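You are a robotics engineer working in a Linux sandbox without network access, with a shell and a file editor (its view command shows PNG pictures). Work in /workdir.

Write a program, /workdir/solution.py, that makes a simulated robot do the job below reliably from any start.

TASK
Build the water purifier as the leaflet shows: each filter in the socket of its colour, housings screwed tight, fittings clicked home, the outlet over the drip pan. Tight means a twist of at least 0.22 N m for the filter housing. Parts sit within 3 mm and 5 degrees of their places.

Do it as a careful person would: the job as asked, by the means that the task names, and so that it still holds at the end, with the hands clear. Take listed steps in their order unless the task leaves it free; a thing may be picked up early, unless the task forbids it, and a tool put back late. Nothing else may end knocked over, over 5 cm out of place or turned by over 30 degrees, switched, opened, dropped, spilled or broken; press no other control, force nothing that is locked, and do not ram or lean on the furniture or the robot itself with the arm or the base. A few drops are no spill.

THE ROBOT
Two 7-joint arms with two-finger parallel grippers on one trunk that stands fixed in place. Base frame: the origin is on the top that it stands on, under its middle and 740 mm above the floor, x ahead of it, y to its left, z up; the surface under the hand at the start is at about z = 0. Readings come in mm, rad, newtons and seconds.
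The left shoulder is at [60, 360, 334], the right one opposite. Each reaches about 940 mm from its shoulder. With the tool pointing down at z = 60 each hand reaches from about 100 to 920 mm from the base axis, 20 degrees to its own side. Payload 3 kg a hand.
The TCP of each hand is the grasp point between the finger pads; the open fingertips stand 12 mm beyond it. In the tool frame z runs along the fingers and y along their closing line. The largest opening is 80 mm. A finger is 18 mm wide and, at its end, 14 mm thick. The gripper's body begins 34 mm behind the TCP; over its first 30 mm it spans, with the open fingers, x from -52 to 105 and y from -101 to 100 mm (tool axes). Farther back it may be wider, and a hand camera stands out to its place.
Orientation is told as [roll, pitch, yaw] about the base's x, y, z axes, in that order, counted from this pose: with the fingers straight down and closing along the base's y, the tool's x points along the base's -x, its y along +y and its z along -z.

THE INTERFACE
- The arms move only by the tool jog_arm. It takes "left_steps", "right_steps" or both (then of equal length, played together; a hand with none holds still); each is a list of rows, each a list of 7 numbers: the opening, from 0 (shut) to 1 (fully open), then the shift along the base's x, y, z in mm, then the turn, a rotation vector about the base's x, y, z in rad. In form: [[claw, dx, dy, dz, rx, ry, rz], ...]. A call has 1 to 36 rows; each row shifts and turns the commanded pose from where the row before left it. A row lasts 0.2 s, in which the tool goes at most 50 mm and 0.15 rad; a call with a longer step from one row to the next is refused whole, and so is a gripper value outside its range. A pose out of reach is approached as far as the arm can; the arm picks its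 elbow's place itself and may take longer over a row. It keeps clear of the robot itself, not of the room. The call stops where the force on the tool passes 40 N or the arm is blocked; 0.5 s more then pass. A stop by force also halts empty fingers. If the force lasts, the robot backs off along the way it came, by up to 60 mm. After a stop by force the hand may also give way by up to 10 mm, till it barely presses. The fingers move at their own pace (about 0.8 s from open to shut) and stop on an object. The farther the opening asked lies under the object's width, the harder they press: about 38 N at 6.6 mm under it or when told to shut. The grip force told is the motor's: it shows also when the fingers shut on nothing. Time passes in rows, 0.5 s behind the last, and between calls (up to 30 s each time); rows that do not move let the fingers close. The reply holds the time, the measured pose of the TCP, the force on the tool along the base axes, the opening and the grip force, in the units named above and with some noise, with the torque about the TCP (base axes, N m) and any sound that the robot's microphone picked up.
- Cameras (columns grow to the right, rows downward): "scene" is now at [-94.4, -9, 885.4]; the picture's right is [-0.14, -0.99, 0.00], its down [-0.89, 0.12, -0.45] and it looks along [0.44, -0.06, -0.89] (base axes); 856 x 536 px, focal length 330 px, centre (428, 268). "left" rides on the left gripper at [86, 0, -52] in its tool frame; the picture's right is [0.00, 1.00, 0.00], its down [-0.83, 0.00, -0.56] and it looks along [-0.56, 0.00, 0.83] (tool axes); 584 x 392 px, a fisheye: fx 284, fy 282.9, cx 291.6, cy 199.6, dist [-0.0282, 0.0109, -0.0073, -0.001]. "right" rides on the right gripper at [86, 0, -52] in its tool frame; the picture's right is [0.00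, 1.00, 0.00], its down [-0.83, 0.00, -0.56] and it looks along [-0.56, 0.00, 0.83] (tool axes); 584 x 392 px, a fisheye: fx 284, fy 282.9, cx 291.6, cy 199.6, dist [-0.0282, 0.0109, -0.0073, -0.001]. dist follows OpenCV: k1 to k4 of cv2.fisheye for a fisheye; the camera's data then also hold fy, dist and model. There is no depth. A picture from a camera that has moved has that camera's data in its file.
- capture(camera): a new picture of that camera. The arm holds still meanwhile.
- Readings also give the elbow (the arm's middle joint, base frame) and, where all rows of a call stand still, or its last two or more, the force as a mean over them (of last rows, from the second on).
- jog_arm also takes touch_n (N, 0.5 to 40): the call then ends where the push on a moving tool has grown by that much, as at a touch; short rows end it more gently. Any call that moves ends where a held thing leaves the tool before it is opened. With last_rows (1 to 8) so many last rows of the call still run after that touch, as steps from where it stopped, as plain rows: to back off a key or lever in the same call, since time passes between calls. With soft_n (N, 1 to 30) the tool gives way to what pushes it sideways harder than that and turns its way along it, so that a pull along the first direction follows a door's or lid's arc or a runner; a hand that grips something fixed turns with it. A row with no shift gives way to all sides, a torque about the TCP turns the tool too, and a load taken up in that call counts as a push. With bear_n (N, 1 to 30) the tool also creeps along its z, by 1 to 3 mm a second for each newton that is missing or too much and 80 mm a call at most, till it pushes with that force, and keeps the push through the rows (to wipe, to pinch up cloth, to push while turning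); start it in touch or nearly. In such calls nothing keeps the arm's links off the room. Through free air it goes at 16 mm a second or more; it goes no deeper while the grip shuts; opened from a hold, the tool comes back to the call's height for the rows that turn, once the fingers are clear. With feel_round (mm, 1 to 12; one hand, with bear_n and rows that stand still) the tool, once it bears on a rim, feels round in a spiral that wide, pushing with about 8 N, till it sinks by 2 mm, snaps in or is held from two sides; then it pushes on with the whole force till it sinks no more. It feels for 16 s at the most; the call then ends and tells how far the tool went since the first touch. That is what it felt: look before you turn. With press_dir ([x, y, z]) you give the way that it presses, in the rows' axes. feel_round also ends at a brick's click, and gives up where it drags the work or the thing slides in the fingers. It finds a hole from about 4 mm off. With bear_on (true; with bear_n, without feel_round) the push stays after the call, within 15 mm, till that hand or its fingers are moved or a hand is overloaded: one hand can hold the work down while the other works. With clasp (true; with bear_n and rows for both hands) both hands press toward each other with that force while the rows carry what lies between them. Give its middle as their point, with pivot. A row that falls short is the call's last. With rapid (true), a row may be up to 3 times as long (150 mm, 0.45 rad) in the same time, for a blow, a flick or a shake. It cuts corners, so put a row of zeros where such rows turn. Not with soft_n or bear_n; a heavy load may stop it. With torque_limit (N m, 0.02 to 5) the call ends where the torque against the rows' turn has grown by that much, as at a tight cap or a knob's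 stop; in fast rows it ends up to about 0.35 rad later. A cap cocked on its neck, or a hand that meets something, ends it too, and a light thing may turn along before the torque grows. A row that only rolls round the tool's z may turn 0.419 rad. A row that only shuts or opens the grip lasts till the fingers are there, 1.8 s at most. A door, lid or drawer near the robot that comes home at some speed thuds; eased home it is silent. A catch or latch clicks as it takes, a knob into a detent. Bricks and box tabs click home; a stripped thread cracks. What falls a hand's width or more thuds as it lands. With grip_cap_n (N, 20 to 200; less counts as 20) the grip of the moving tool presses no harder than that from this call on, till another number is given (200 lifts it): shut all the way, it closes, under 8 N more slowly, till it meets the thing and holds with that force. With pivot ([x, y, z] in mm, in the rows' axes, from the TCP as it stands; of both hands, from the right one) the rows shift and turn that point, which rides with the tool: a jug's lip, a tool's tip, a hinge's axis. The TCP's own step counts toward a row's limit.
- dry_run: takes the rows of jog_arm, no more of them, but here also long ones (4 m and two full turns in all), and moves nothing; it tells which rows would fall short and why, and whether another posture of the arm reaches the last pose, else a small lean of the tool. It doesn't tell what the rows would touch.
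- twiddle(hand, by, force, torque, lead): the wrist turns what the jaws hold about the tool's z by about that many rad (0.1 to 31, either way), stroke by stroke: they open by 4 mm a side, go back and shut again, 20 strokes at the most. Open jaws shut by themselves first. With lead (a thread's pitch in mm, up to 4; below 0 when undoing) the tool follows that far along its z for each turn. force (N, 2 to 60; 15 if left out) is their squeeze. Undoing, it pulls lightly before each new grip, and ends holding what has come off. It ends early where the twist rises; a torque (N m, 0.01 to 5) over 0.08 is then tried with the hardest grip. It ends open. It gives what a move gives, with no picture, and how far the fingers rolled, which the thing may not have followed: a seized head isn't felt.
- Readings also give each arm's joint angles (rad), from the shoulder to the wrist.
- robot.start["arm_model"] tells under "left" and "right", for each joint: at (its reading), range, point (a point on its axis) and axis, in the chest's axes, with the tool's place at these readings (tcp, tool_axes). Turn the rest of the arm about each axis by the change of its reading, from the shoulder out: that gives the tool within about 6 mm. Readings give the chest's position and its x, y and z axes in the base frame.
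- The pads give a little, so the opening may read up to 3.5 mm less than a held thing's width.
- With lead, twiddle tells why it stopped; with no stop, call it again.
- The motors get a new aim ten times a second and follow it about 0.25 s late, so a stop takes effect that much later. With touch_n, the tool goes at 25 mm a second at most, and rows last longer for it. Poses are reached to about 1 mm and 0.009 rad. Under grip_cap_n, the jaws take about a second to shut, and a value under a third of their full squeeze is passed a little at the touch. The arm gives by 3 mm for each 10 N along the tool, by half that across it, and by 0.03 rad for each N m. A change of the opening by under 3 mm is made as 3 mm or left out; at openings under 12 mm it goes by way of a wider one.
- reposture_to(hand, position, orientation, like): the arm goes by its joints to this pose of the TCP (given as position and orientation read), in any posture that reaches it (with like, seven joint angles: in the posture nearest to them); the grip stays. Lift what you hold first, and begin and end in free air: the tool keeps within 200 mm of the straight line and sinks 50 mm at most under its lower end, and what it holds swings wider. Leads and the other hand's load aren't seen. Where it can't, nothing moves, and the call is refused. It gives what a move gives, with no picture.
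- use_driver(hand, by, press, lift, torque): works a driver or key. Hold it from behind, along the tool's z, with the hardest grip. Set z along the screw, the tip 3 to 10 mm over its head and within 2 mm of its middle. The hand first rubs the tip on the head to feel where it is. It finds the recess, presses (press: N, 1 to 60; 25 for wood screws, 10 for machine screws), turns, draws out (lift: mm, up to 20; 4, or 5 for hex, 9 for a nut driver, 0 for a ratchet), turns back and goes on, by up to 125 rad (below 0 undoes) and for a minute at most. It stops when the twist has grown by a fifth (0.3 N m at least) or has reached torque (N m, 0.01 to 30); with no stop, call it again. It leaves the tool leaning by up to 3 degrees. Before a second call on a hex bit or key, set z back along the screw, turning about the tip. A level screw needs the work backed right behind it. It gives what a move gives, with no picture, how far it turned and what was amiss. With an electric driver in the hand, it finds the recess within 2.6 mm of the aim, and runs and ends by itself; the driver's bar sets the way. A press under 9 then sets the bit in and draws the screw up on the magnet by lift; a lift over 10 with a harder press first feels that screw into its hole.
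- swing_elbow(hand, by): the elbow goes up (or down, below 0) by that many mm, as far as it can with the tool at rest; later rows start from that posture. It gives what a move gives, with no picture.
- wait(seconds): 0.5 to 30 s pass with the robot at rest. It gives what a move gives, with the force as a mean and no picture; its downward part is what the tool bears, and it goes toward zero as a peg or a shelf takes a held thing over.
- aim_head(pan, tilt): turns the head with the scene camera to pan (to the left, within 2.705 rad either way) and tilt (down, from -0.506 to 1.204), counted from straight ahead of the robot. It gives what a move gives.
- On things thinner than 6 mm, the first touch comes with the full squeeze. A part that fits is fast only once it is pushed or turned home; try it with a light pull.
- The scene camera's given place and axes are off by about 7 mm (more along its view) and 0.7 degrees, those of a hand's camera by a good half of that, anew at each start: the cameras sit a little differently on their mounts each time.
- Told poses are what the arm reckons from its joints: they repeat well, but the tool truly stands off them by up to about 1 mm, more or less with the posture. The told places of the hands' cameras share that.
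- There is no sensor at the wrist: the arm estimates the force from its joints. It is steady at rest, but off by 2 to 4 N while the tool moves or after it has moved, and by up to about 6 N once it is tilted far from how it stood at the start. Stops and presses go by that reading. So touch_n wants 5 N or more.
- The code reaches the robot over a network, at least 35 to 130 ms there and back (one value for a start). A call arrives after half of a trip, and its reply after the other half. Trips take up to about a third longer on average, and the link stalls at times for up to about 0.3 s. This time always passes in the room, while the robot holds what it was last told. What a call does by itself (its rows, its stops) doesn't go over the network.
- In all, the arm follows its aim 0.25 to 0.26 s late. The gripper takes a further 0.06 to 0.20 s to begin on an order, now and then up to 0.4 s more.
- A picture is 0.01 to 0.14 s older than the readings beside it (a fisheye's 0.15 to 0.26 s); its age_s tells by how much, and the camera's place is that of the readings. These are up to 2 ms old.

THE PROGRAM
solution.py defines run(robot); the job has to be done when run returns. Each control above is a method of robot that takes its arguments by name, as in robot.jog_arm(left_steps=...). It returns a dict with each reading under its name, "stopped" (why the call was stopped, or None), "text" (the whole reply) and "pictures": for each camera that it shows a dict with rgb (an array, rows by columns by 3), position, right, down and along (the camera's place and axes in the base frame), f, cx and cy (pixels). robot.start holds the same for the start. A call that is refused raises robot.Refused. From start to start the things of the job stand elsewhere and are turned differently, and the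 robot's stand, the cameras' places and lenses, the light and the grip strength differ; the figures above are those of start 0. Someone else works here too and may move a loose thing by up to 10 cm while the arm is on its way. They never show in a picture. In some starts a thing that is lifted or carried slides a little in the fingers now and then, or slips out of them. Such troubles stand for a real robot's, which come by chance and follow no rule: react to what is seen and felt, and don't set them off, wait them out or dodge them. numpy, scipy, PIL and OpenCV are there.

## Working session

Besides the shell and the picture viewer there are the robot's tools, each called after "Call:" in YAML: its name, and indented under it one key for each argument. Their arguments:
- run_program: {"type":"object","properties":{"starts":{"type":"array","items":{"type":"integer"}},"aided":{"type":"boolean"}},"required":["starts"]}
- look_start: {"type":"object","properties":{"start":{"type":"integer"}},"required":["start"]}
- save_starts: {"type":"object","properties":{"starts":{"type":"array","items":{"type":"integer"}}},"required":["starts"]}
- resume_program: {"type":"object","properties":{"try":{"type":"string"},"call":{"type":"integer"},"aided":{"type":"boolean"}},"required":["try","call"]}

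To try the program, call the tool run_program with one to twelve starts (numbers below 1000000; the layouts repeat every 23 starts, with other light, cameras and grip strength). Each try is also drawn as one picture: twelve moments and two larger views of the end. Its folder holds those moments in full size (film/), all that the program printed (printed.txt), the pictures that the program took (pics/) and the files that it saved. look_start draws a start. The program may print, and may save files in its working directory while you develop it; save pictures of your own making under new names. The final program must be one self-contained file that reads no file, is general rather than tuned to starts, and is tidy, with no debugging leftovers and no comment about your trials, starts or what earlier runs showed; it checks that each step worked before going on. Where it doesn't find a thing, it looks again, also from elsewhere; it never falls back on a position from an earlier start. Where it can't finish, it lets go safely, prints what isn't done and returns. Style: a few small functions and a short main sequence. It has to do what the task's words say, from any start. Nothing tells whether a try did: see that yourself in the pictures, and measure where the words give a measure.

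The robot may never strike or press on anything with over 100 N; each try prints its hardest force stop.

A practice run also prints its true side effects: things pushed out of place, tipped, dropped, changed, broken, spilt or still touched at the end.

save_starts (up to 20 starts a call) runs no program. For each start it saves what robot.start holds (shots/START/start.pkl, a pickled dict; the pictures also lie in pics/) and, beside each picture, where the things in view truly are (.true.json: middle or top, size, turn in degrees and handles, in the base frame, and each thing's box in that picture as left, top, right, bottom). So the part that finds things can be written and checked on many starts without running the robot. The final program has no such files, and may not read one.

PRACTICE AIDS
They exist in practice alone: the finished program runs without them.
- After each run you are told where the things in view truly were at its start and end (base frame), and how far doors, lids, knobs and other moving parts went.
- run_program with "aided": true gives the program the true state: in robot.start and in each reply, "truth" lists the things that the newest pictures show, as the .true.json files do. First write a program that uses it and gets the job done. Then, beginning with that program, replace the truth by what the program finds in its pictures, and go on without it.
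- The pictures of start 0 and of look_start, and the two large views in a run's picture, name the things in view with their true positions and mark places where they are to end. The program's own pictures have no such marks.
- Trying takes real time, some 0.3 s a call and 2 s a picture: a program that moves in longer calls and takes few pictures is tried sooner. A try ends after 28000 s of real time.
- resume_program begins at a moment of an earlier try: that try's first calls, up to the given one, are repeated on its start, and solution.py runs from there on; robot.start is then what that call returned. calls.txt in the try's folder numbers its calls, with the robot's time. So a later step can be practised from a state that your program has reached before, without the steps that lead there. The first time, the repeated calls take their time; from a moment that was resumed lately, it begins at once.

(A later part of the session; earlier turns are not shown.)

```bash
cd /workdir; wc -l src/*.py; free -m
```

```text
    21 src/00_head.py
    39 src/05_dev.py
   116 src/10_geom.py
   110 src/20_arm.py
   136 src/30_kit.py
   100 src/35_view.py
   125 src/40_plan.py
   182 src/50_robot.py
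   216 src/60_fit.py
   136 src/65_find.py
   159 src/70_survey.py
   139 src/75_search.py
   125 src/80_choose.py
   181 src/85_handle.py
   131 src/88_seat.py
   190 src/90_build.py
  2106 total
               total        used        free      shared  buff/cache   available
Mem:            3987         350        3394          13         474        3636
Swap:              0           0           0
```

```bash
cd /workdir; cat src/00_head.py src/05_dev.py src/10_geom.py src/20_arm.py
```

```text
import contextlib
import itertools
import re

import cv2
import numpy as np
from numpy.linalg import inv, norm
from scipy.spatial.distance import cdist
from scipy.spatial.transform import Rotation


class Trouble(Exception):
    """A step did not go as planned."""


class Blocked(Trouble):
    """No hand can get at a part, or bring it on."""

    def __init__(self, why, part):
        super().__init__(why)
        self.part = part
import pickle
COUNT = [0]; TAG = []
import os
def log(*a, **k): print(*a, **k, flush=True, **({'file': open('log.txt', 'a')} if '/runs/' in os.getcwd() else {}))
def dump(cell, name, reply, balls):
    COUNT[0] += 1
    pickle.dump(dict(name=name, reply=reply, balls=balls, reading=cell.reading, tag=TAG[:], base=cell.base.pose, parts=[(p.pose, p.seat) for p in cell.parts],
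        loads={a.side: (cell.parts.index(a.load), a.held, a.hold) for a in cell.arms if a.load}, cams={n: (c.mount, c.woods) for n, c in cell.cameras.items()}), open(f'p{COUNT[0]:03d}.pkl', 'wb'))
OFFERS = []
def p6(T): return np.r_[T[:3, 3], np.degrees(rotvec(T))]
def save(cell, name='state.pkl'):
    pickle.dump(dict(middle=cell.middle, base=cell.base.pose, leaflet=cell.leaflet.pose, parts=[(p.pose, p.seat) for p in cell.parts],
                     cams={n: (c.mount, c.woods) for n, c in cell.cameras.items()}), open(name, 'wb'))
def load(cell, name):
    s = pickle.load(open(name, 'rb')); cell.middle = s['middle']; cell.base.pose = s['base']; cell.bounds.append(walls(cell.middle))
    cell.leaflet.pose = s['leaflet']; cell.parts = [Thing(k.shape, p, 3, k) for k, (p, _) in zip(KIT, s['parts'])]
    for p, (_, seat) in zip(cell.parts, s['parts']): p.seat = seat
    for n, (m, w) in s['cams'].items(): cell.cameras[n].mount, cell.cameras[n].woods = m, w
TRUTH = []
def off(cell, part):
    """estimate minus truth, where the truth is told"""
    T = [t for t in TRUTH if norm(t['centre'] - part.middle) < 30]
    return 'err ' + str((part.middle - min(T, key=lambda t: norm(t['centre'] - part.middle))['centre']).round(1)) if T else ''
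_dump = dump
def dump(cell, name, reply, balls):
    _dump(cell, name, reply, balls); TRUTH[:] = reply.get('truth') or []
def say(arm, tag, ref=None):
    r = arm.cell.reading; lines = [l for l in r['text'].split('\n') if not l.startswith(('left', 'right', 'time', 'chest', 'head ', 'stopped'))]
    log('   ', tag, 't%.0f' % r['time'], p6(inv(ref) @ arm.tool @ arm.held) if ref is not None else '', 'F', arm.read('force'), 'M', arm.read('moment'), 'gap', arm.read('finger_gap'), r['stopped'], lines)
def truth_at(cell, seat, reach=25):
    for t in TRUTH:
        c = apply(inv(cell.base.pose @ seat), np.array([t['centre']], float))[0]
        if norm(c[:2]) < reach and 'base' not in t['name']: log('    truth', t['name'], c, 'yaw', t['yaw'], 'tilt', t['tilt'], t['foot_top_z'])
def note(cell, name, arguments):
    r = cell.reading; lines = [l for l in r['text'].split('\n') if l.startswith('heard')]
    if lines or r['stopped'] and 'as much as was asked' not in r['stopped']: log('    *', name, 't%.0f' % r['time'], (r['stopped'] or '')[:150], lines)
def base_off(cell, near):
    T = [t for t in TRUTH if 'base' in t['name']]
    return 'true ' + str((np.array(T[0]['centre'][:2]) - cell.base.pose[:2, 3]).round(1)) + ' %.1f' % ((T[0]['yaw'] - np.degrees(rotvec(cell.base.pose)[2]) + 90) % 180 - 90) if T else ''
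# ---------------------------------------------------------------- frames

def rot(axis, angle):
    """Rotation matrices about x, y or z (0, 1, 2), for one angle or an array of them."""
    angle = np.asarray(angle, float)
    R = np.zeros(angle.shape + (3, 3))
    j, k = (axis + 1) % 3, (axis + 2) % 3
    R[..., axis, axis] = 1
    R[..., j, j] = R[..., k, k] = np.cos(angle)
    R[..., k, j], R[..., j, k] = np.sin(angle), -np.sin(angle)
    return R


def frame(p=(0, 0, 0), R=np.eye(3)):
    p, R = np.asarray(p, float), np.asarray(R, float)
    T = np.zeros(np.broadcast_shapes(p.shape[:-1], R.shape[:-2]) + (4, 4))
    T[..., :3, :3], T[..., :3, 3], T[..., 3, 3] = R, p, 1
    return T


def shift(x=0., y=0., z=0.):
    return frame((x, y, z))


def turn(axis, angle):
    return frame(R=rot(axis, angle))


def nudge(v):
    """The frame of a shift and a rotation vector, six numbers."""
    return frame(v[:3], cv2.Rodrigues(np.array(v[3:6], float))[0])


def rotvec(R):
    return Rotation.from_matrix(R[..., :3, :3]).as_rotvec()


def apply(T, points):
    return points @ np.swapaxes(T[..., :3, :3], -1, -2) + T[..., None, :3, 3]


def unit(v):
    return v / (norm(v, axis=-1, keepdims=True) + 1e-12)


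# ---------------------------------------------------------------- shapes

class Solid:
    """A box or a turned body: its distance field, and samples of its edges.

    An edge sample is a row of point, tangent, the normals of the two faces, and a flag for a sharp crease."""

    def __init__(self, colour, at, half, bore, edges, profile=None):
        self.colour, self.at, self.half, self.bore, self.profile = colour, at, np.array(half, float), bore, profile
        self.inverse = inv(at)
        self.edges = np.hstack([apply(at, edges[:, :3])]
                               + [edges[:, k:k + 3] @ at[:3, :3].T for k in (3, 6, 9)] + [edges[:, 12:]])

    def distance(self, points):
        p = apply(self.inverse, points)
        d = np.abs(p) - self.half
        if self.profile is not None:
            r = np.hypot(p[..., 0], p[..., 1])
            outer = r - np.interp(p[..., 2], self.profile[:, 1], self.profile[:, 0])
            d = np.stack([np.maximum(outer, self.bore - r) if self.bore else outer, d[..., 2]], -1)
        return norm(np.maximum(d, 0), axis=-1) + np.minimum(d.max(-1), 0)


def line_samples(a, b, n1, n2, sharp, step):
    count = max(1, round(norm(b - a) / step))
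    points = a + np.outer((np.arange(count) + .5) / count, b - a)
    return np.hstack([points, np.tile([*unit(b - a), *n1, *n2, sharp], (count, 1))])


def box(colour, low, high, at=np.eye(4), step=2.):
    half, axes, edges = np.subtract(high, low) / 2, np.eye(3), []
    for i, s, t in itertools.product(range(3), (-1, 1), (-1, 1)):
        n1, n2 = s * axes[i - 1], t * axes[i - 2]
        middle, along = (n1 + n2) * half, axes[i] * half
        edges.append(line_samples(middle - along, middle + along, n1, n2, 1, step))
    return Solid(colour, at @ frame(np.add(low, high) / 2), half, 0, np.vstack(edges))


def lathe(colour, profile, at=np.eye(4), bore=0., step=2.):
    """A body turned about z from its outline: (radius, z) pairs from bottom to top."""
    profile = np.array(profile, float)
    middle = (profile[0, 1] + profile[-1, 1]) / 2
    profile[:, 1] -= middle
    loop = np.array([(r, 0, z) for r, z in [(bore, profile[0, 1]), *profile, (bore, profile[-1, 1])]])
    normals = np.cross([0, 1, 0], unit(np.roll(loop, -1, 0) - loop))
    facets = max(24, 2 * round(np.pi * profile[:, 0].max() / step))
    half_facet, edges = rot(2, np.pi / facets), []
    for i, (corner, n, before) in enumerate(zip(loop, normals, np.roll(normals, 1, 0))):
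        if corner[0] > 0:
            edges.append([[*corner, 0, 1, 0, *before, *n, before @ n < .5]])
            if 0 < i < len(profile) and abs(n[2]) < .9:
                edges.append(line_samples(corner, loop[i + 1], half_facet @ n, n @ half_facet, 0, step))
    edges = np.vstack(edges)
    round_about = [np.hstack([(edges[:, :12].reshape(-1, 4, 3) @ R.T).reshape(-1, 12), edges[:, 12:]])
                   for R in rot(2, np.arange(facets) * 2 * np.pi / facets)]
    radius = profile[:, 0].max()
    half = (radius, radius, profile[-1, 1])
    return Solid(colour, at @ shift(z=middle), half, bore, np.vstack(round_about), profile)


def rod(colour, a, b, radius):
    along = np.subtract(b, a)
    R = Rotation.align_vectors([along], [[0, 0, 1]])[0].as_matrix()
    return lathe(colour, [(radius, 0), (radius, norm(along))], frame(a, R))


def distance(shape, pose, points):
    """From the points to the nearest solid of a shape (a list of solids) that stands at pose."""
    local = apply(inv(pose), points)
    return np.min([solid.distance(local) for solid in shape], axis=0)



# ---------------------------------------------------------------- the arms' build

LIMITS = np.array([[-2.862, -1.727, -2.862, .105, -2.862, -.575, -3.647],
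                   [2.862, 1.727, 2.862, 3.036, 2.862, 3.124, 2.076]])
SHOULDER, UPPER_ARM, FOREARM, HAND = np.array([(60, -360, 334), (82.5, 0, 316), (-82.5, 0, 384), (-88, 0, 207)])
MIRROR = {'right': np.eye(4), 'left': np.diag([1., -1, 1, 1])}
DOWN = np.diag([-1., 1, -1, 1])
EASY = np.array([0, 0, 0, 2., 0, 1.1, 0])
PARKED = np.array([0, -.9, 0, 2.1, 0, 1.3, 0])
LINK_BALLS = [np.array(balls, float) for balls in (
    [(0, 0, -160, 66), (0, 0, -90, 66), (0, 62, 0, 68), (0, -62, 0, 68)],
    [(0, 0, 70, 68), (0, 0, 150, 64)],
    [(0, 0, 215, 62), (45, 0, 275, 66), (82.5, 52, 316, 62), (82.5, -52, 316, 62)],
    [(-50, 0, 50, 66), (-82.5, 0, 105, 60)],
    [(0, 0, -230, 58), (0, 35, -175, 50), (0, 75, -125, 38), (0, 88, -70, 40), (0, 80, 0, 54), (0, 30, 0, 54)],
    [(0, 0, 0, 52), (-45, 0, 0, 52), (-88, 0, -38, 48), (-88, 0, 20, 48), (-88, 0, 70, 48)])]


def link_frames(side, q):
    """The frames of the six links and of the tool, for one posture or a stack of them."""
    R = list(itertools.accumulate((rot(2 - i % 2, q[..., i]) for i in range(7)), np.matmul))
    elbow = SHOULDER + R[2] @ UPPER_ARM
    wrist = elbow + R[3] @ FOREARM
    origins = [SHOULDER, SHOULDER, SHOULDER, elbow, wrist, wrist, wrist + R[5] @ HAND]
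    frames = [MIRROR[side] @ frame(p, axes) for p, axes in zip(origins, R)]
    return frames[:6], frames[6] @ MIRROR[side]


def postures(side, tools, steps=48):
    """All postures for a stack of tool poses, found by stepping the last joint, and the pose that each is for."""
    tools = MIRROR[side] @ tools @ MIRROR[side]
    index = np.repeat(np.arange(len(tools)), steps)
    q7 = np.tile(np.linspace(*LIMITS[:, 6], steps), len(tools))
    R6 = tools[index, :3, :3] @ rot(2, -q7)
    v = np.einsum('nji,nj->ni', R6, SHOULDER - tools[index, :3, 3]) + HAND
    a, b = norm(UPPER_ARM), norm(FOREARM)
    with np.errstate(invalid='ignore'):
        q4 = np.arccos(((v ** 2).sum(1) - a * a - b * b) / (2 * a * b))
        q4 += np.arctan2(UPPER_ARM[0], UPPER_ARM[2]) - np.arctan2(FOREARM[0], FOREARM[2])
        u = -FOREARM - rot(1, -q4) @ UPPER_ARM
        spread = np.arccos(u[:, 2] / np.hypot(v[:, 0], v[:, 2]))
    found = []
    for bend in (spread, -spread):
        q6 = (np.arctan2(-v[:, 0], v[:, 2]) + bend + 1.8) % (2 * np.pi) - 1.8
        k = np.flatnonzero((q6 > LIMITS[0, 5]) & (q6 < LIMITS[1, 5]))
        w = np.einsum('nij,nj->ni', rot(1, q6[k]), v[k])
        q5 = np.angle(u[k, 0] * (w[:, 0] - 1j * w[:, 1]))
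        R = R6[k] @ rot(1, -q6[k]) @ rot(2, -q5) @ rot(1, -q4[k])
        for s in (1, -1):
            q1, q3 = np.arctan2(s * R[:, 1, 2], s * R[:, 0, 2]), np.arctan2(s * R[:, 2, 1], -s * R[:, 2, 0])
            found.append(np.c_[q1, s * np.arccos(R[:, 2, 2].clip(-1, 1)), q3, q4[k], q5, q6[k], q7[k], index[k]])
    found = np.vstack(found)
    found = found[(leeway(found[:, :7]) > .08) & (np.abs(found[:, [0, 2]]).sum(1) < np.pi)]
    return found[:, :7], found[:, 7].astype(int)


def leeway(q):
    return np.minimum(q - LIMITS[0], LIMITS[1] - q).min(-1)


def strain(q):
    """How awkward postures are: far from the easy one, near a joint's end or nearly stretched out."""
    return ((q - EASY) ** 2 @ [.1, .1, .25, .05, .15, .1, .05] + 30 * np.maximum(0, .35 - leeway(q)) ** 2
            + 20 * np.maximum(0, .9 - q[..., 3]) ** 2)


def hand_balls(opening):
    """Balls (x, y, z, radius) that fill the hand, in the tool frame."""
    grid, y = itertools.product, opening / 2
    fingers = [(x, side * (y + out), z, r) for side in (-1, 1) for xs, outs, z, r in (
        ((-7, 7), (2, 12), 10, 2), ((-7, 7), (12,), 1, 2), ((0,), (7,), 0, 9), ((0,), (10,), -14, 12), ((0,), (13,), -28, 13))
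        for x, out in grid(xs, outs)]
    body = [*grid((-10, 10), np.linspace(-91, 91, 13), [-44], [10]), *grid([0], np.linspace(-80, 80, 7), [-62], [23]),
            *grid([0], np.linspace(-76, 76, 5), [-86], [28]), (0, 0, -122, 46), *grid([0], (-62, 62), [-128], [30])]
    plug = [*grid([-48], (-13, 13), (-49, -77), [4]), (-36, 0, -63, 18)]
    camera = [(x, s, z, 3) for (x, z), s in grid(((102, -62), (92, -49), (78, -59), (88, -73)), (-10, 10))]
    return np.array(fingers + body + plug + camera + [(90, 0, -61, 14), (64, 0, -74, 12), (42, 0, -80, 12)], float)


def carry(T, balls):
    centres = apply(T, balls[..., :3])
    return np.concatenate([centres, np.broadcast_to(balls[..., 3:], centres.shape[:-1] + (1,))], -1)


def arm_balls(side, q, in_hand):
    """The balls of the links, from the shoulder out, and of the hand with its load."""
    links, tool = link_frames(side, q)
    return [carry(T, balls) for T, balls in zip(links, LINK_BALLS)] + [carry(tool, in_hand)]


def ball_gap(a, b):
    a, b = a[..., None, :], b[..., None, :, :]
    return (norm(a[..., :3] - b[..., :3], axis=-1) - a[..., 3] - b[..., 3]).min((-1, -2))


def follow(side, q, tools):
    """The postures nearest to q that reach the tool poses, and whether they do."""
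    goal = MIRROR[side] @ tools @ MIRROR[side]
    for _ in range(8):
        links, tool = link_frames('right', q)
        axes = np.stack([T[..., :3, 2 - i % 2] for i, T in enumerate(links + [tool])], -2)
        levers = np.stack([(tool - T)[..., :3, 3] for T in links + [tool]], -2)
        J = np.concatenate([np.cross(axes, levers) / 300, axes], -1)
        miss = np.concatenate([(goal - tool)[..., :3, 3] / 300, rotvec(goal @ inv(tool))], -1)
        yielding = J * np.clip(np.minimum(q - LIMITS[0], LIMITS[1] - q) / .4, .02, 1)[..., None] ** 2
        step = yielding @ np.linalg.solve(np.swapaxes(J, -1, -2) @ yielding + 1e-5 * np.eye(6), miss[..., None])
        q = q + step[..., 0] / np.maximum(1, 2 * np.abs(step).max(-2))
    return q, (norm(miss, axis=-1) < 1e-3) & (leeway(q) > .05)
```

```bash
cd /workdir; cat src/30_kit.py src/35_view.py
```

```text
# ---------------------------------------------------------------- the kit

WOOD, WHITE, DARK, BLUE, GREEN, BEIGE, CLEAR, STEEL = range(8)
CHROME = WOOD
TABLE = np.array([850, 1400])
TOP = 40
RIM = 62
SOCKETS = {'sediment': (-135, BEIGE), 'carbon': (-45, DARK), 'membrane': (45, BLUE), 'mineral': (135, GREEN)}
SEATS = [shift(x, 52, TOP) for x, _ in SOCKETS.values()]
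JUMPER_SEATS = [shift(x, -8, TOP) for x in (-90, 0, 90)]
GAUGE_SEAT, KNOB_SEAT, OUTLET_SEAT, PAN_SEAT = (shift(x, y, TOP) for x, y in
                                                ((-140, -58), (-60, -58), (45, -58), (125, -61)))
HALF_TURN = turn(2, [0, np.pi])
ALL_ROUND = turn(2, np.arange(24) * np.pi / 12)
QUARTER = np.pi / 2
FIRM = 200


def base_shape():
    pegs = [seat @ shift(x) for seat in JUMPER_SEATS for x in (-20, 20)] + [GAUGE_SEAT, KNOB_SEAT, OUTLET_SEAT]
    tray = [((36.3, -31.1, 0), (39.1, 31.1, 5)), ((14, 28.3, 0), (36.3, 31.1, 5)), ((-36.3, 28.3, 0), (-14, 31.1, 5))]
    return ([box(WHITE, (-189.4, -99.4, 2), (189.4, 99.4, TOP - 2), step=8), box(WHITE, (-188, -98, 9), (188, 98, TOP), step=500)]
            + [lathe(colour, [(23.1, 0), (23.1, RIM - TOP)], seat, 18.5) for seat, (_, colour) in zip(SEATS, SOCKETS.values())]
            + [lathe(STEEL, [(4.5, 0), (4.5, 8.5)], peg) for peg in pegs]
            + [box(WHITE, low, high, PAN_SEAT @ T, 4) for low, high in tray for T in HALF_TURN])


def tip_depth(tilt):
    """How far the fingers' lowest corner lies under the TCP of a tilted hand."""
    return 12 * np.cos(tilt) + 9 * abs(np.sin(tilt))


def grasp(spin, tilt, height, back=0.):
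    """A tool pose in a part's frame; with a positive tilt the hand leans so that its camera rises."""
    return turn(2, spin) @ shift(back * np.sign(tilt), 0, height) @ turn(1, tilt) @ DOWN


def low_grasps(spin, tips, tilts):
    """Grasps from above whose fingertips stay at the given height."""
    return [grasp(spin, t, tips + tip_depth(t)) for t in np.radians(tilts)]


def side_grasps(spin, height, axis_height, tilts):
    """Grasps of a part that may lie on its side, drawn back so that the fingertips then clear the table."""
    return [grasp(spin, t, height, max(0, 2 + tip_depth(QUARTER - abs(t)) - axis_height)) for t in np.radians(tilts)]


def lying(height, slope=0.):
    return shift(z=height) @ turn(0, QUARTER + slope)


def lying_grasps(x, z, tilts):
    """Grasps from above of a lying jumper, with the fingers closing along its sockets."""
    return [inv(lying(9.5, .03)) @ T @ G for T in shift(x, -z) @ HALF_TURN for G in low_grasps(0, 2.5, tilts)]


def pinches(axis, *centres):
    """Grasps from every side, deep and shallow, that close along an axis (0, 1, 2) of a part about these points."""
    line = (turn(2, QUARTER), np.eye(4), turn(0, QUARTER))[axis]
    return [frame(centre) @ line @ turn(1, tilt) @ DOWN @ shift(z=-back)
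            for centre in centres for tilt in np.radians(range(0, 360, 15)) for back in (1, 7)]


class Kind:
    """A sort of part: its shape, its turns that look alike, its usual and its spare grasps by their width in the jaws,
    its ways to rest, the squeeze in N that it takes, and the blur in mm with which a picture shows its foot in the hand."""

    def __init__(self, name, shape, alike, usual, spare, rests=(), leans=(0,), squeeze=FIRM, blur=2.5):
        self.name, self.shape, self.alike, self.leans = name, shape, alike, turn(0, leans)
        self.rests, self.squeeze, self.blur = np.array([np.eye(4), *rests]), squeeze, blur
        usual, spare = ([(width, G) for width, grasps in grips.items() for G in grasps if self.fits(width, G)]
                        for grips in (usual, spare))
        self.usual, (self.widths, self.grasps) = len(usual), map(np.array, zip(*usual, *spare))
        self.points = np.vstack([solid.edges[:, :3] for solid in shape])
        self.middle = (self.points.min(0) + self.points.max(0)) / 2
        points = self.points[np.unique(np.round(self.points / 14), axis=0, return_index=True)[1]]
        self.balls = np.c_[points, np.full(len(points), 3.)]

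    def fits(self, width, grasp):
        hand = hand_balls(min(80, width + PLAY))
        return (distance(self.shape, inv(grasp), hand[:, :3]) > hand[:, 3] + 1).all()


def outlet_shape():
    bends = [(0, 26), (0, 111.5), (4.2, 121.8), (14.5, 126), (68, 126), (73, 124), (75, 119), (75, 109)]
    return ([lathe(WHITE, [(20.1, 0), (21.1, 1), (21.1, 12), (20.1, 13)]), lathe(WHITE, [(11, 13), (11, 23), (8, 26)])]
            + [rod(STEEL, (x, 0, z), (u, 0, w), 3.7) for (x, z), (u, w) in zip(bends, bends[1:])])


PLAY = 15
TILTS = (0, -12, 15, -22, 30, -29, 42, 52)
BASE = base_shape()
LEAFLET = [box(WHITE, (-210, 0, 4), (210, 3, 301), turn(0, -.52), 8), box(WHITE, (-205, 15, 0), (205, 150, 21), step=40)]
GASKET = Kind('gasket', [lathe(DARK, [(27.5, 0), (28.5, 1), (28.5, 7), (27.5, 8)], bore=24)], ALL_ROUND,
              {4.8: [shift(y=y) @ G for y in (-25.3, 25.3) for G in low_grasps(0, 3.5, [0]) + low_grasps(0, 2.2, TILTS[1:])]},
              {4.8: pinches(1, (0, -25.3, 4), (0, 25.3, 4)), 8: pinches(2, (-25, 0, 4), (25, 0, 4))},
              squeeze=20, blur=1.5)
FILTERS = [Kind(name + ' filter', [lathe(WHITE, [(18, 0), (18, 15)]), lathe(colour, [(17, 15), (17, 94.3), (15.3, 96)])],
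                ALL_ROUND, {34: side_grasps(0, 82, 17, (0, -20, 20, -40, 40, -60, 60, -90, 75, 90))},
                {34: pinches(1, (0, 0, 30), (0, 0, 55), (0, 0, 82))}, [lying(18, .01)])
           for name, (_, colour) in SOCKETS.items()]
HOUSING = Kind('housing', [lathe(CLEAR, [(26.6, 0), (26.6, 80)]), lathe(WHITE, [(28.7, 80), (28.7, 98.5), (26.2, 101)])], ALL_ROUND,
               {57: side_grasps(0, 90, 28, (0, -20, 20, -30, -40, -50, -60, -75, -90, -110, 45, 60, 75, 90, 110, 130)),
                53: side_grasps(0, 50, 27, (-70, -90, -110, 70, 90, 110)) + side_grasps(0, 18, 27, (-90, -115, 90, 115))},
               {57: pinches(1, (0, 0, 90)), 53: pinches(1, (0, 0, 14), (0, 0, 38), (0, 0, 62))}, [lying(26.6, -.025)], blur=6)
JUMPER = Kind('jumper', [solid for x in (-20, 20) for solid in (
                  lathe(WHITE, [(9.5, 0), (9.5, 11.2)], shift(x), 5, 1.7), lathe(WHITE, [(8.5, 11.2), (8.5, 26.3), (5.3, 30)], shift(x), step=1.7))]
              + [rod(BLUE, (-11, 0, 20.4), (11, 0, 20.4), 5)], HALF_TURN,
              {57: [grasp(QUARTER, t, 19) for t in np.radians((0, -12, 12, -24))]
               + side_grasps(QUARTER, 21.5, 9.5, (-40, -45, -55, -70, -90, -112, 55, 60, 75, 90, 112, 130)),
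               30: lying_grasps(20, 15, (0, -22, 22, 45)) + lying_grasps(-20, 15, (0, -22, 22, 45)), 10: lying_grasps(0, 20.4, [0])},
              {58: pinches(0, (0, 0, 5), (0, 0, 15), (0, 0, 22)), 18: pinches(1, (-20, 0, 15), (20, 0, 15)), 30: pinches(2, (-20, 0, 15), (20, 0, 15))},
              [lying(9.5, .03)], leans=(0, -.22, .22), squeeze=20, blur=2)
KNOB = Kind('knob', [lathe(BLUE, [(16, 0), (16, 9)], bore=5), lathe(BLUE, [(16, 9), (16, 17.5), (13.5, 20)])], ALL_ROUND,
            {32: low_grasps(0, 5, TILTS)}, {32: pinches(1, (0, 0, 10)), 20: pinches(2, (-5, 0, 10), (5, 0, 10))}, blur=2)
GAUGE = Kind('gauge', [lathe(CHROME, [(11, 0), (11, 14)], bore=5), lathe(CHROME, [(20, 14), (20, 24.6)]), lathe(WHITE, [(19, 24.6), (18.6, 26)])],
             ALL_ROUND, {40: low_grasps(0, 10, TILTS) + [G @ shift(z=-6) for G in low_grasps(0, 12, (-35, 55))]},
             {40: pinches(1, (0, 0, 19)), 26: pinches(2, (0, 0, 13))})
PAN = Kind('drip pan', [box(STEEL, (-35.5, -27.5, 0), (35.5, 27.5, 2.8))]
           + [box(STEEL, low, (35.5, 27.5, 18), T) for low in ((-35.5, 24.7, 0), (32.7, -27.5, 0)) for T in HALF_TURN],
           HALF_TURN, {71: low_grasps(QUARTER, 7, TILTS), 55: low_grasps(0, 7, TILTS)},
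           {71: pinches(0, (0, -14, 9), (0, 0, 9), (0, 14, 9)), 55: pinches(1, (-22, 0, 9), (0, 0, 9), (22, 0, 9))}, blur=2)
GRID = Kind('drip grid', [box(BLUE, (-31, 20, 0), (31, 23, 20), T) for T in HALF_TURN]
            + [box(BLUE, (x - 1.7, -20, 16), (x + 1.7, 20, 20)) for x in np.linspace(-29.3, 29.3, 8)],
            HALF_TURN, {62: low_grasps(QUARTER, 14, TILTS[:5]), 46: low_grasps(0, 14, TILTS[:5])},
            {62: pinches(0, (0, -14, 15), (0, 14, 15)), 46: pinches(1, (-18, 0, 12), (0, 0, 12), (18, 0, 12))}, blur=1.5)
OUTLET = Kind('outlet', outlet_shape(), HALF_TURN[:1],
              {9: [T @ G for T in HALF_TURN for z in (55, 95) for G in side_grasps(QUARTER, z, 21.7 - z / 8, (-42, -55, -70, -90, 55, 70, 90))]
               + [grasp(spin, t, 123) for spin in (0, np.pi) for t in np.radians((0, -20, 20))]},
              {9: [T @ G for T in ALL_ROUND[::3] for G in pinches(1, (0, 0, 45), (0, 0, 80))[::2]]
               + [G @ T for T in HALF_TURN for axis in (1, 2) for G in pinches(axis, (40, 0, 126))[::2]]},
              [T @ lying(21.7, .125) @ T for T in HALF_TURN])
KIT = [GASKET] * 4 + FILTERS + [HOUSING] * 4 + [JUMPER] * 3 + [KNOB, GAUGE, PAN, GRID, OUTLET]
PLAINEST_FIRST = FILTERS + [GRID, KNOB, HOUSING, JUMPER, OUTLET, GAUGE, PAN, GASKET]


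# ---------------------------------------------------------------- pictures

EYE = frame((86, 0, -52), rot(1, -.5991) @ rot(2, QUARTER))
WOOD_RGB = np.array([90, 61, 39.])


def sample(image, uv, how=cv2.INTER_LINEAR):
    return cv2.remap(image, uv.astype(np.float32), None, how)


def ramp(value, low, high):
    return np.clip((value - low) / (high - low), 0, 1)


def likeness(rgb):
    """How much pixels look like each of the kit's colours, from 0 to 1."""
    r, light, b = np.moveaxis(np.log(np.maximum(rgb, 0) + 6), -1, 0)
    red, blue = r - light - .04, b - light + .07
    plain = ramp(np.hypot(red, blue), .24, .08)
    pale = plain * ramp(light, 3.95, 4.3)
    beige = ramp(-blue - red, .02, .07) * ramp(np.abs(red - .03), .16, .08) * ramp(light, 4, 4.4)
    return np.stack([ramp(red, .06, .17) * ramp(light, 3.3, 3.7), pale * (.6 + .4 * ramp(light, 4.6, 4.85)),
                     np.maximum(plain * ramp(light, 4.3, 4), ramp(light, 4, 3.5) * ramp(red, -.2, -.1)),
                     ramp(blue - red, .1, .5), ramp(-red - blue, .2, .6) * ramp(red, 0, -.15), beige,
                     np.maximum(pale * (1 - .4 * ramp(light, 4.65, 4.9)), .5 * ramp(np.hypot(red, blue), .42, .3) * ramp(light, 3.7, 4)),
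                     ramp(np.hypot(red, blue), .3, .12)], -1)


class Camera:
    """What is learnt about a camera: how it sits on its mount and how it renders colour."""

    def __init__(self):
        self.mount, self.woods = np.eye(4), []

    def move(self, T):
        self.mount = self.mount @ T

    def gain(self, rgb):
        r, g, b = np.moveaxis(rgb, -1, 0)
        wood = rgb[(r > 1.25 * g) & (g > 1.15 * b) & (r > 35)]
        if len(self.woods) < 5 and len(wood) > 8000:
            self.woods.append(np.median(wood, 0))
        return WOOD_RGB / np.mean(self.woods or [WOOD_RGB], 0)


class View:
    """A picture with its lens, its place and the pixels that the robot itself hides."""

    def __init__(self, picture, camera, robot_balls):
        self.lens, self.camera = picture, camera
        rgb = picture['rgb'].astype(np.float32)
        self.rgb = (rgb * camera.gain(rgb)).astype(np.float32)
        axes = np.array([picture[k] for k in ('right', 'down', 'along')]).T
        self.told = frame(picture['position'], Rotation.from_matrix(axes).as_matrix())
        self.open = np.zeros(rgb.shape[:2], np.uint8)
        self.open[3:-3, 3:-3] = 1
        if 'dist' in picture:
            self.open &= cv2.circle(0 * self.open, (round(picture['cx']), round(picture['cy'])), 280, 1, -1)
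        rim = np.c_[np.cos(np.arange(16) * np.pi / 8), np.sin(np.arange(16) * np.pi / 8)]
        for ball in carry(inv(self.pose), robot_balls):
            centre, radius = ball[:3], 1.15 * ball[3] + 2
            if norm(centre) > max(45, radius) and centre[2] > -radius:
                across = np.linalg.svd(centre[None])[2][1:]
                outline = self.pixels(centre * np.sqrt(1 - (radius / norm(centre)) ** 2) + radius * rim @ across)
                cv2.fillPoly(self.open, [outline.clip(-5000, 5000).astype(np.int32)], 0)

    @property
    def pose(self):
        return self.told @ self.camera.mount

    def move(self, T):
        self.told = self.told @ T

    def pixels(self, p):
        """Where points in the camera's frame show."""
        lens = self.lens
        r = np.hypot(p[..., 0], p[..., 1]) + 1e-9
        t = np.arctan2(r, p[..., 2])
        bent = t * np.polyval([*lens['dist'][::-1], 1], np.minimum(t * t, 2)) if 'dist' in lens else np.tan(t.clip(0, 1.5))
        return p[..., :2] * (bent / r)[..., None] * (lens['f'], lens.get('fy', lens['f'])) + (lens['cx'], lens['cy'])

    def project(self, points):
        return self.pixels(apply(inv(self.pose), points))

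    def cover(self, things, rim=5):
        """The pixels that the things take up, and a rim round them."""
        mask = np.zeros_like(self.open)
        for thing in things:
            for solid in thing.shape:
                outline = self.project(apply(thing.pose, solid.edges[:, :3])).astype(np.int32)
                cv2.fillConvexPoly(mask, cv2.convexHull(outline), 1)
        return cv2.dilate(mask, np.ones((rim, rim), np.uint8))


def viewpoints(target, distance, slants):
    """Tool poses from which a hand's camera has the target in the clear part of its picture."""
    eye = shift(z=distance) @ turn(1, -.15) @ frame(R=[[0, 1, 0], [1, 0, 0], [0, 0, -1]])
    return (frame(target) @ ALL_ROUND[:, None] @ turn(1, slants) @ eye @ inv(EYE)).reshape(-1, 4, 4)
```

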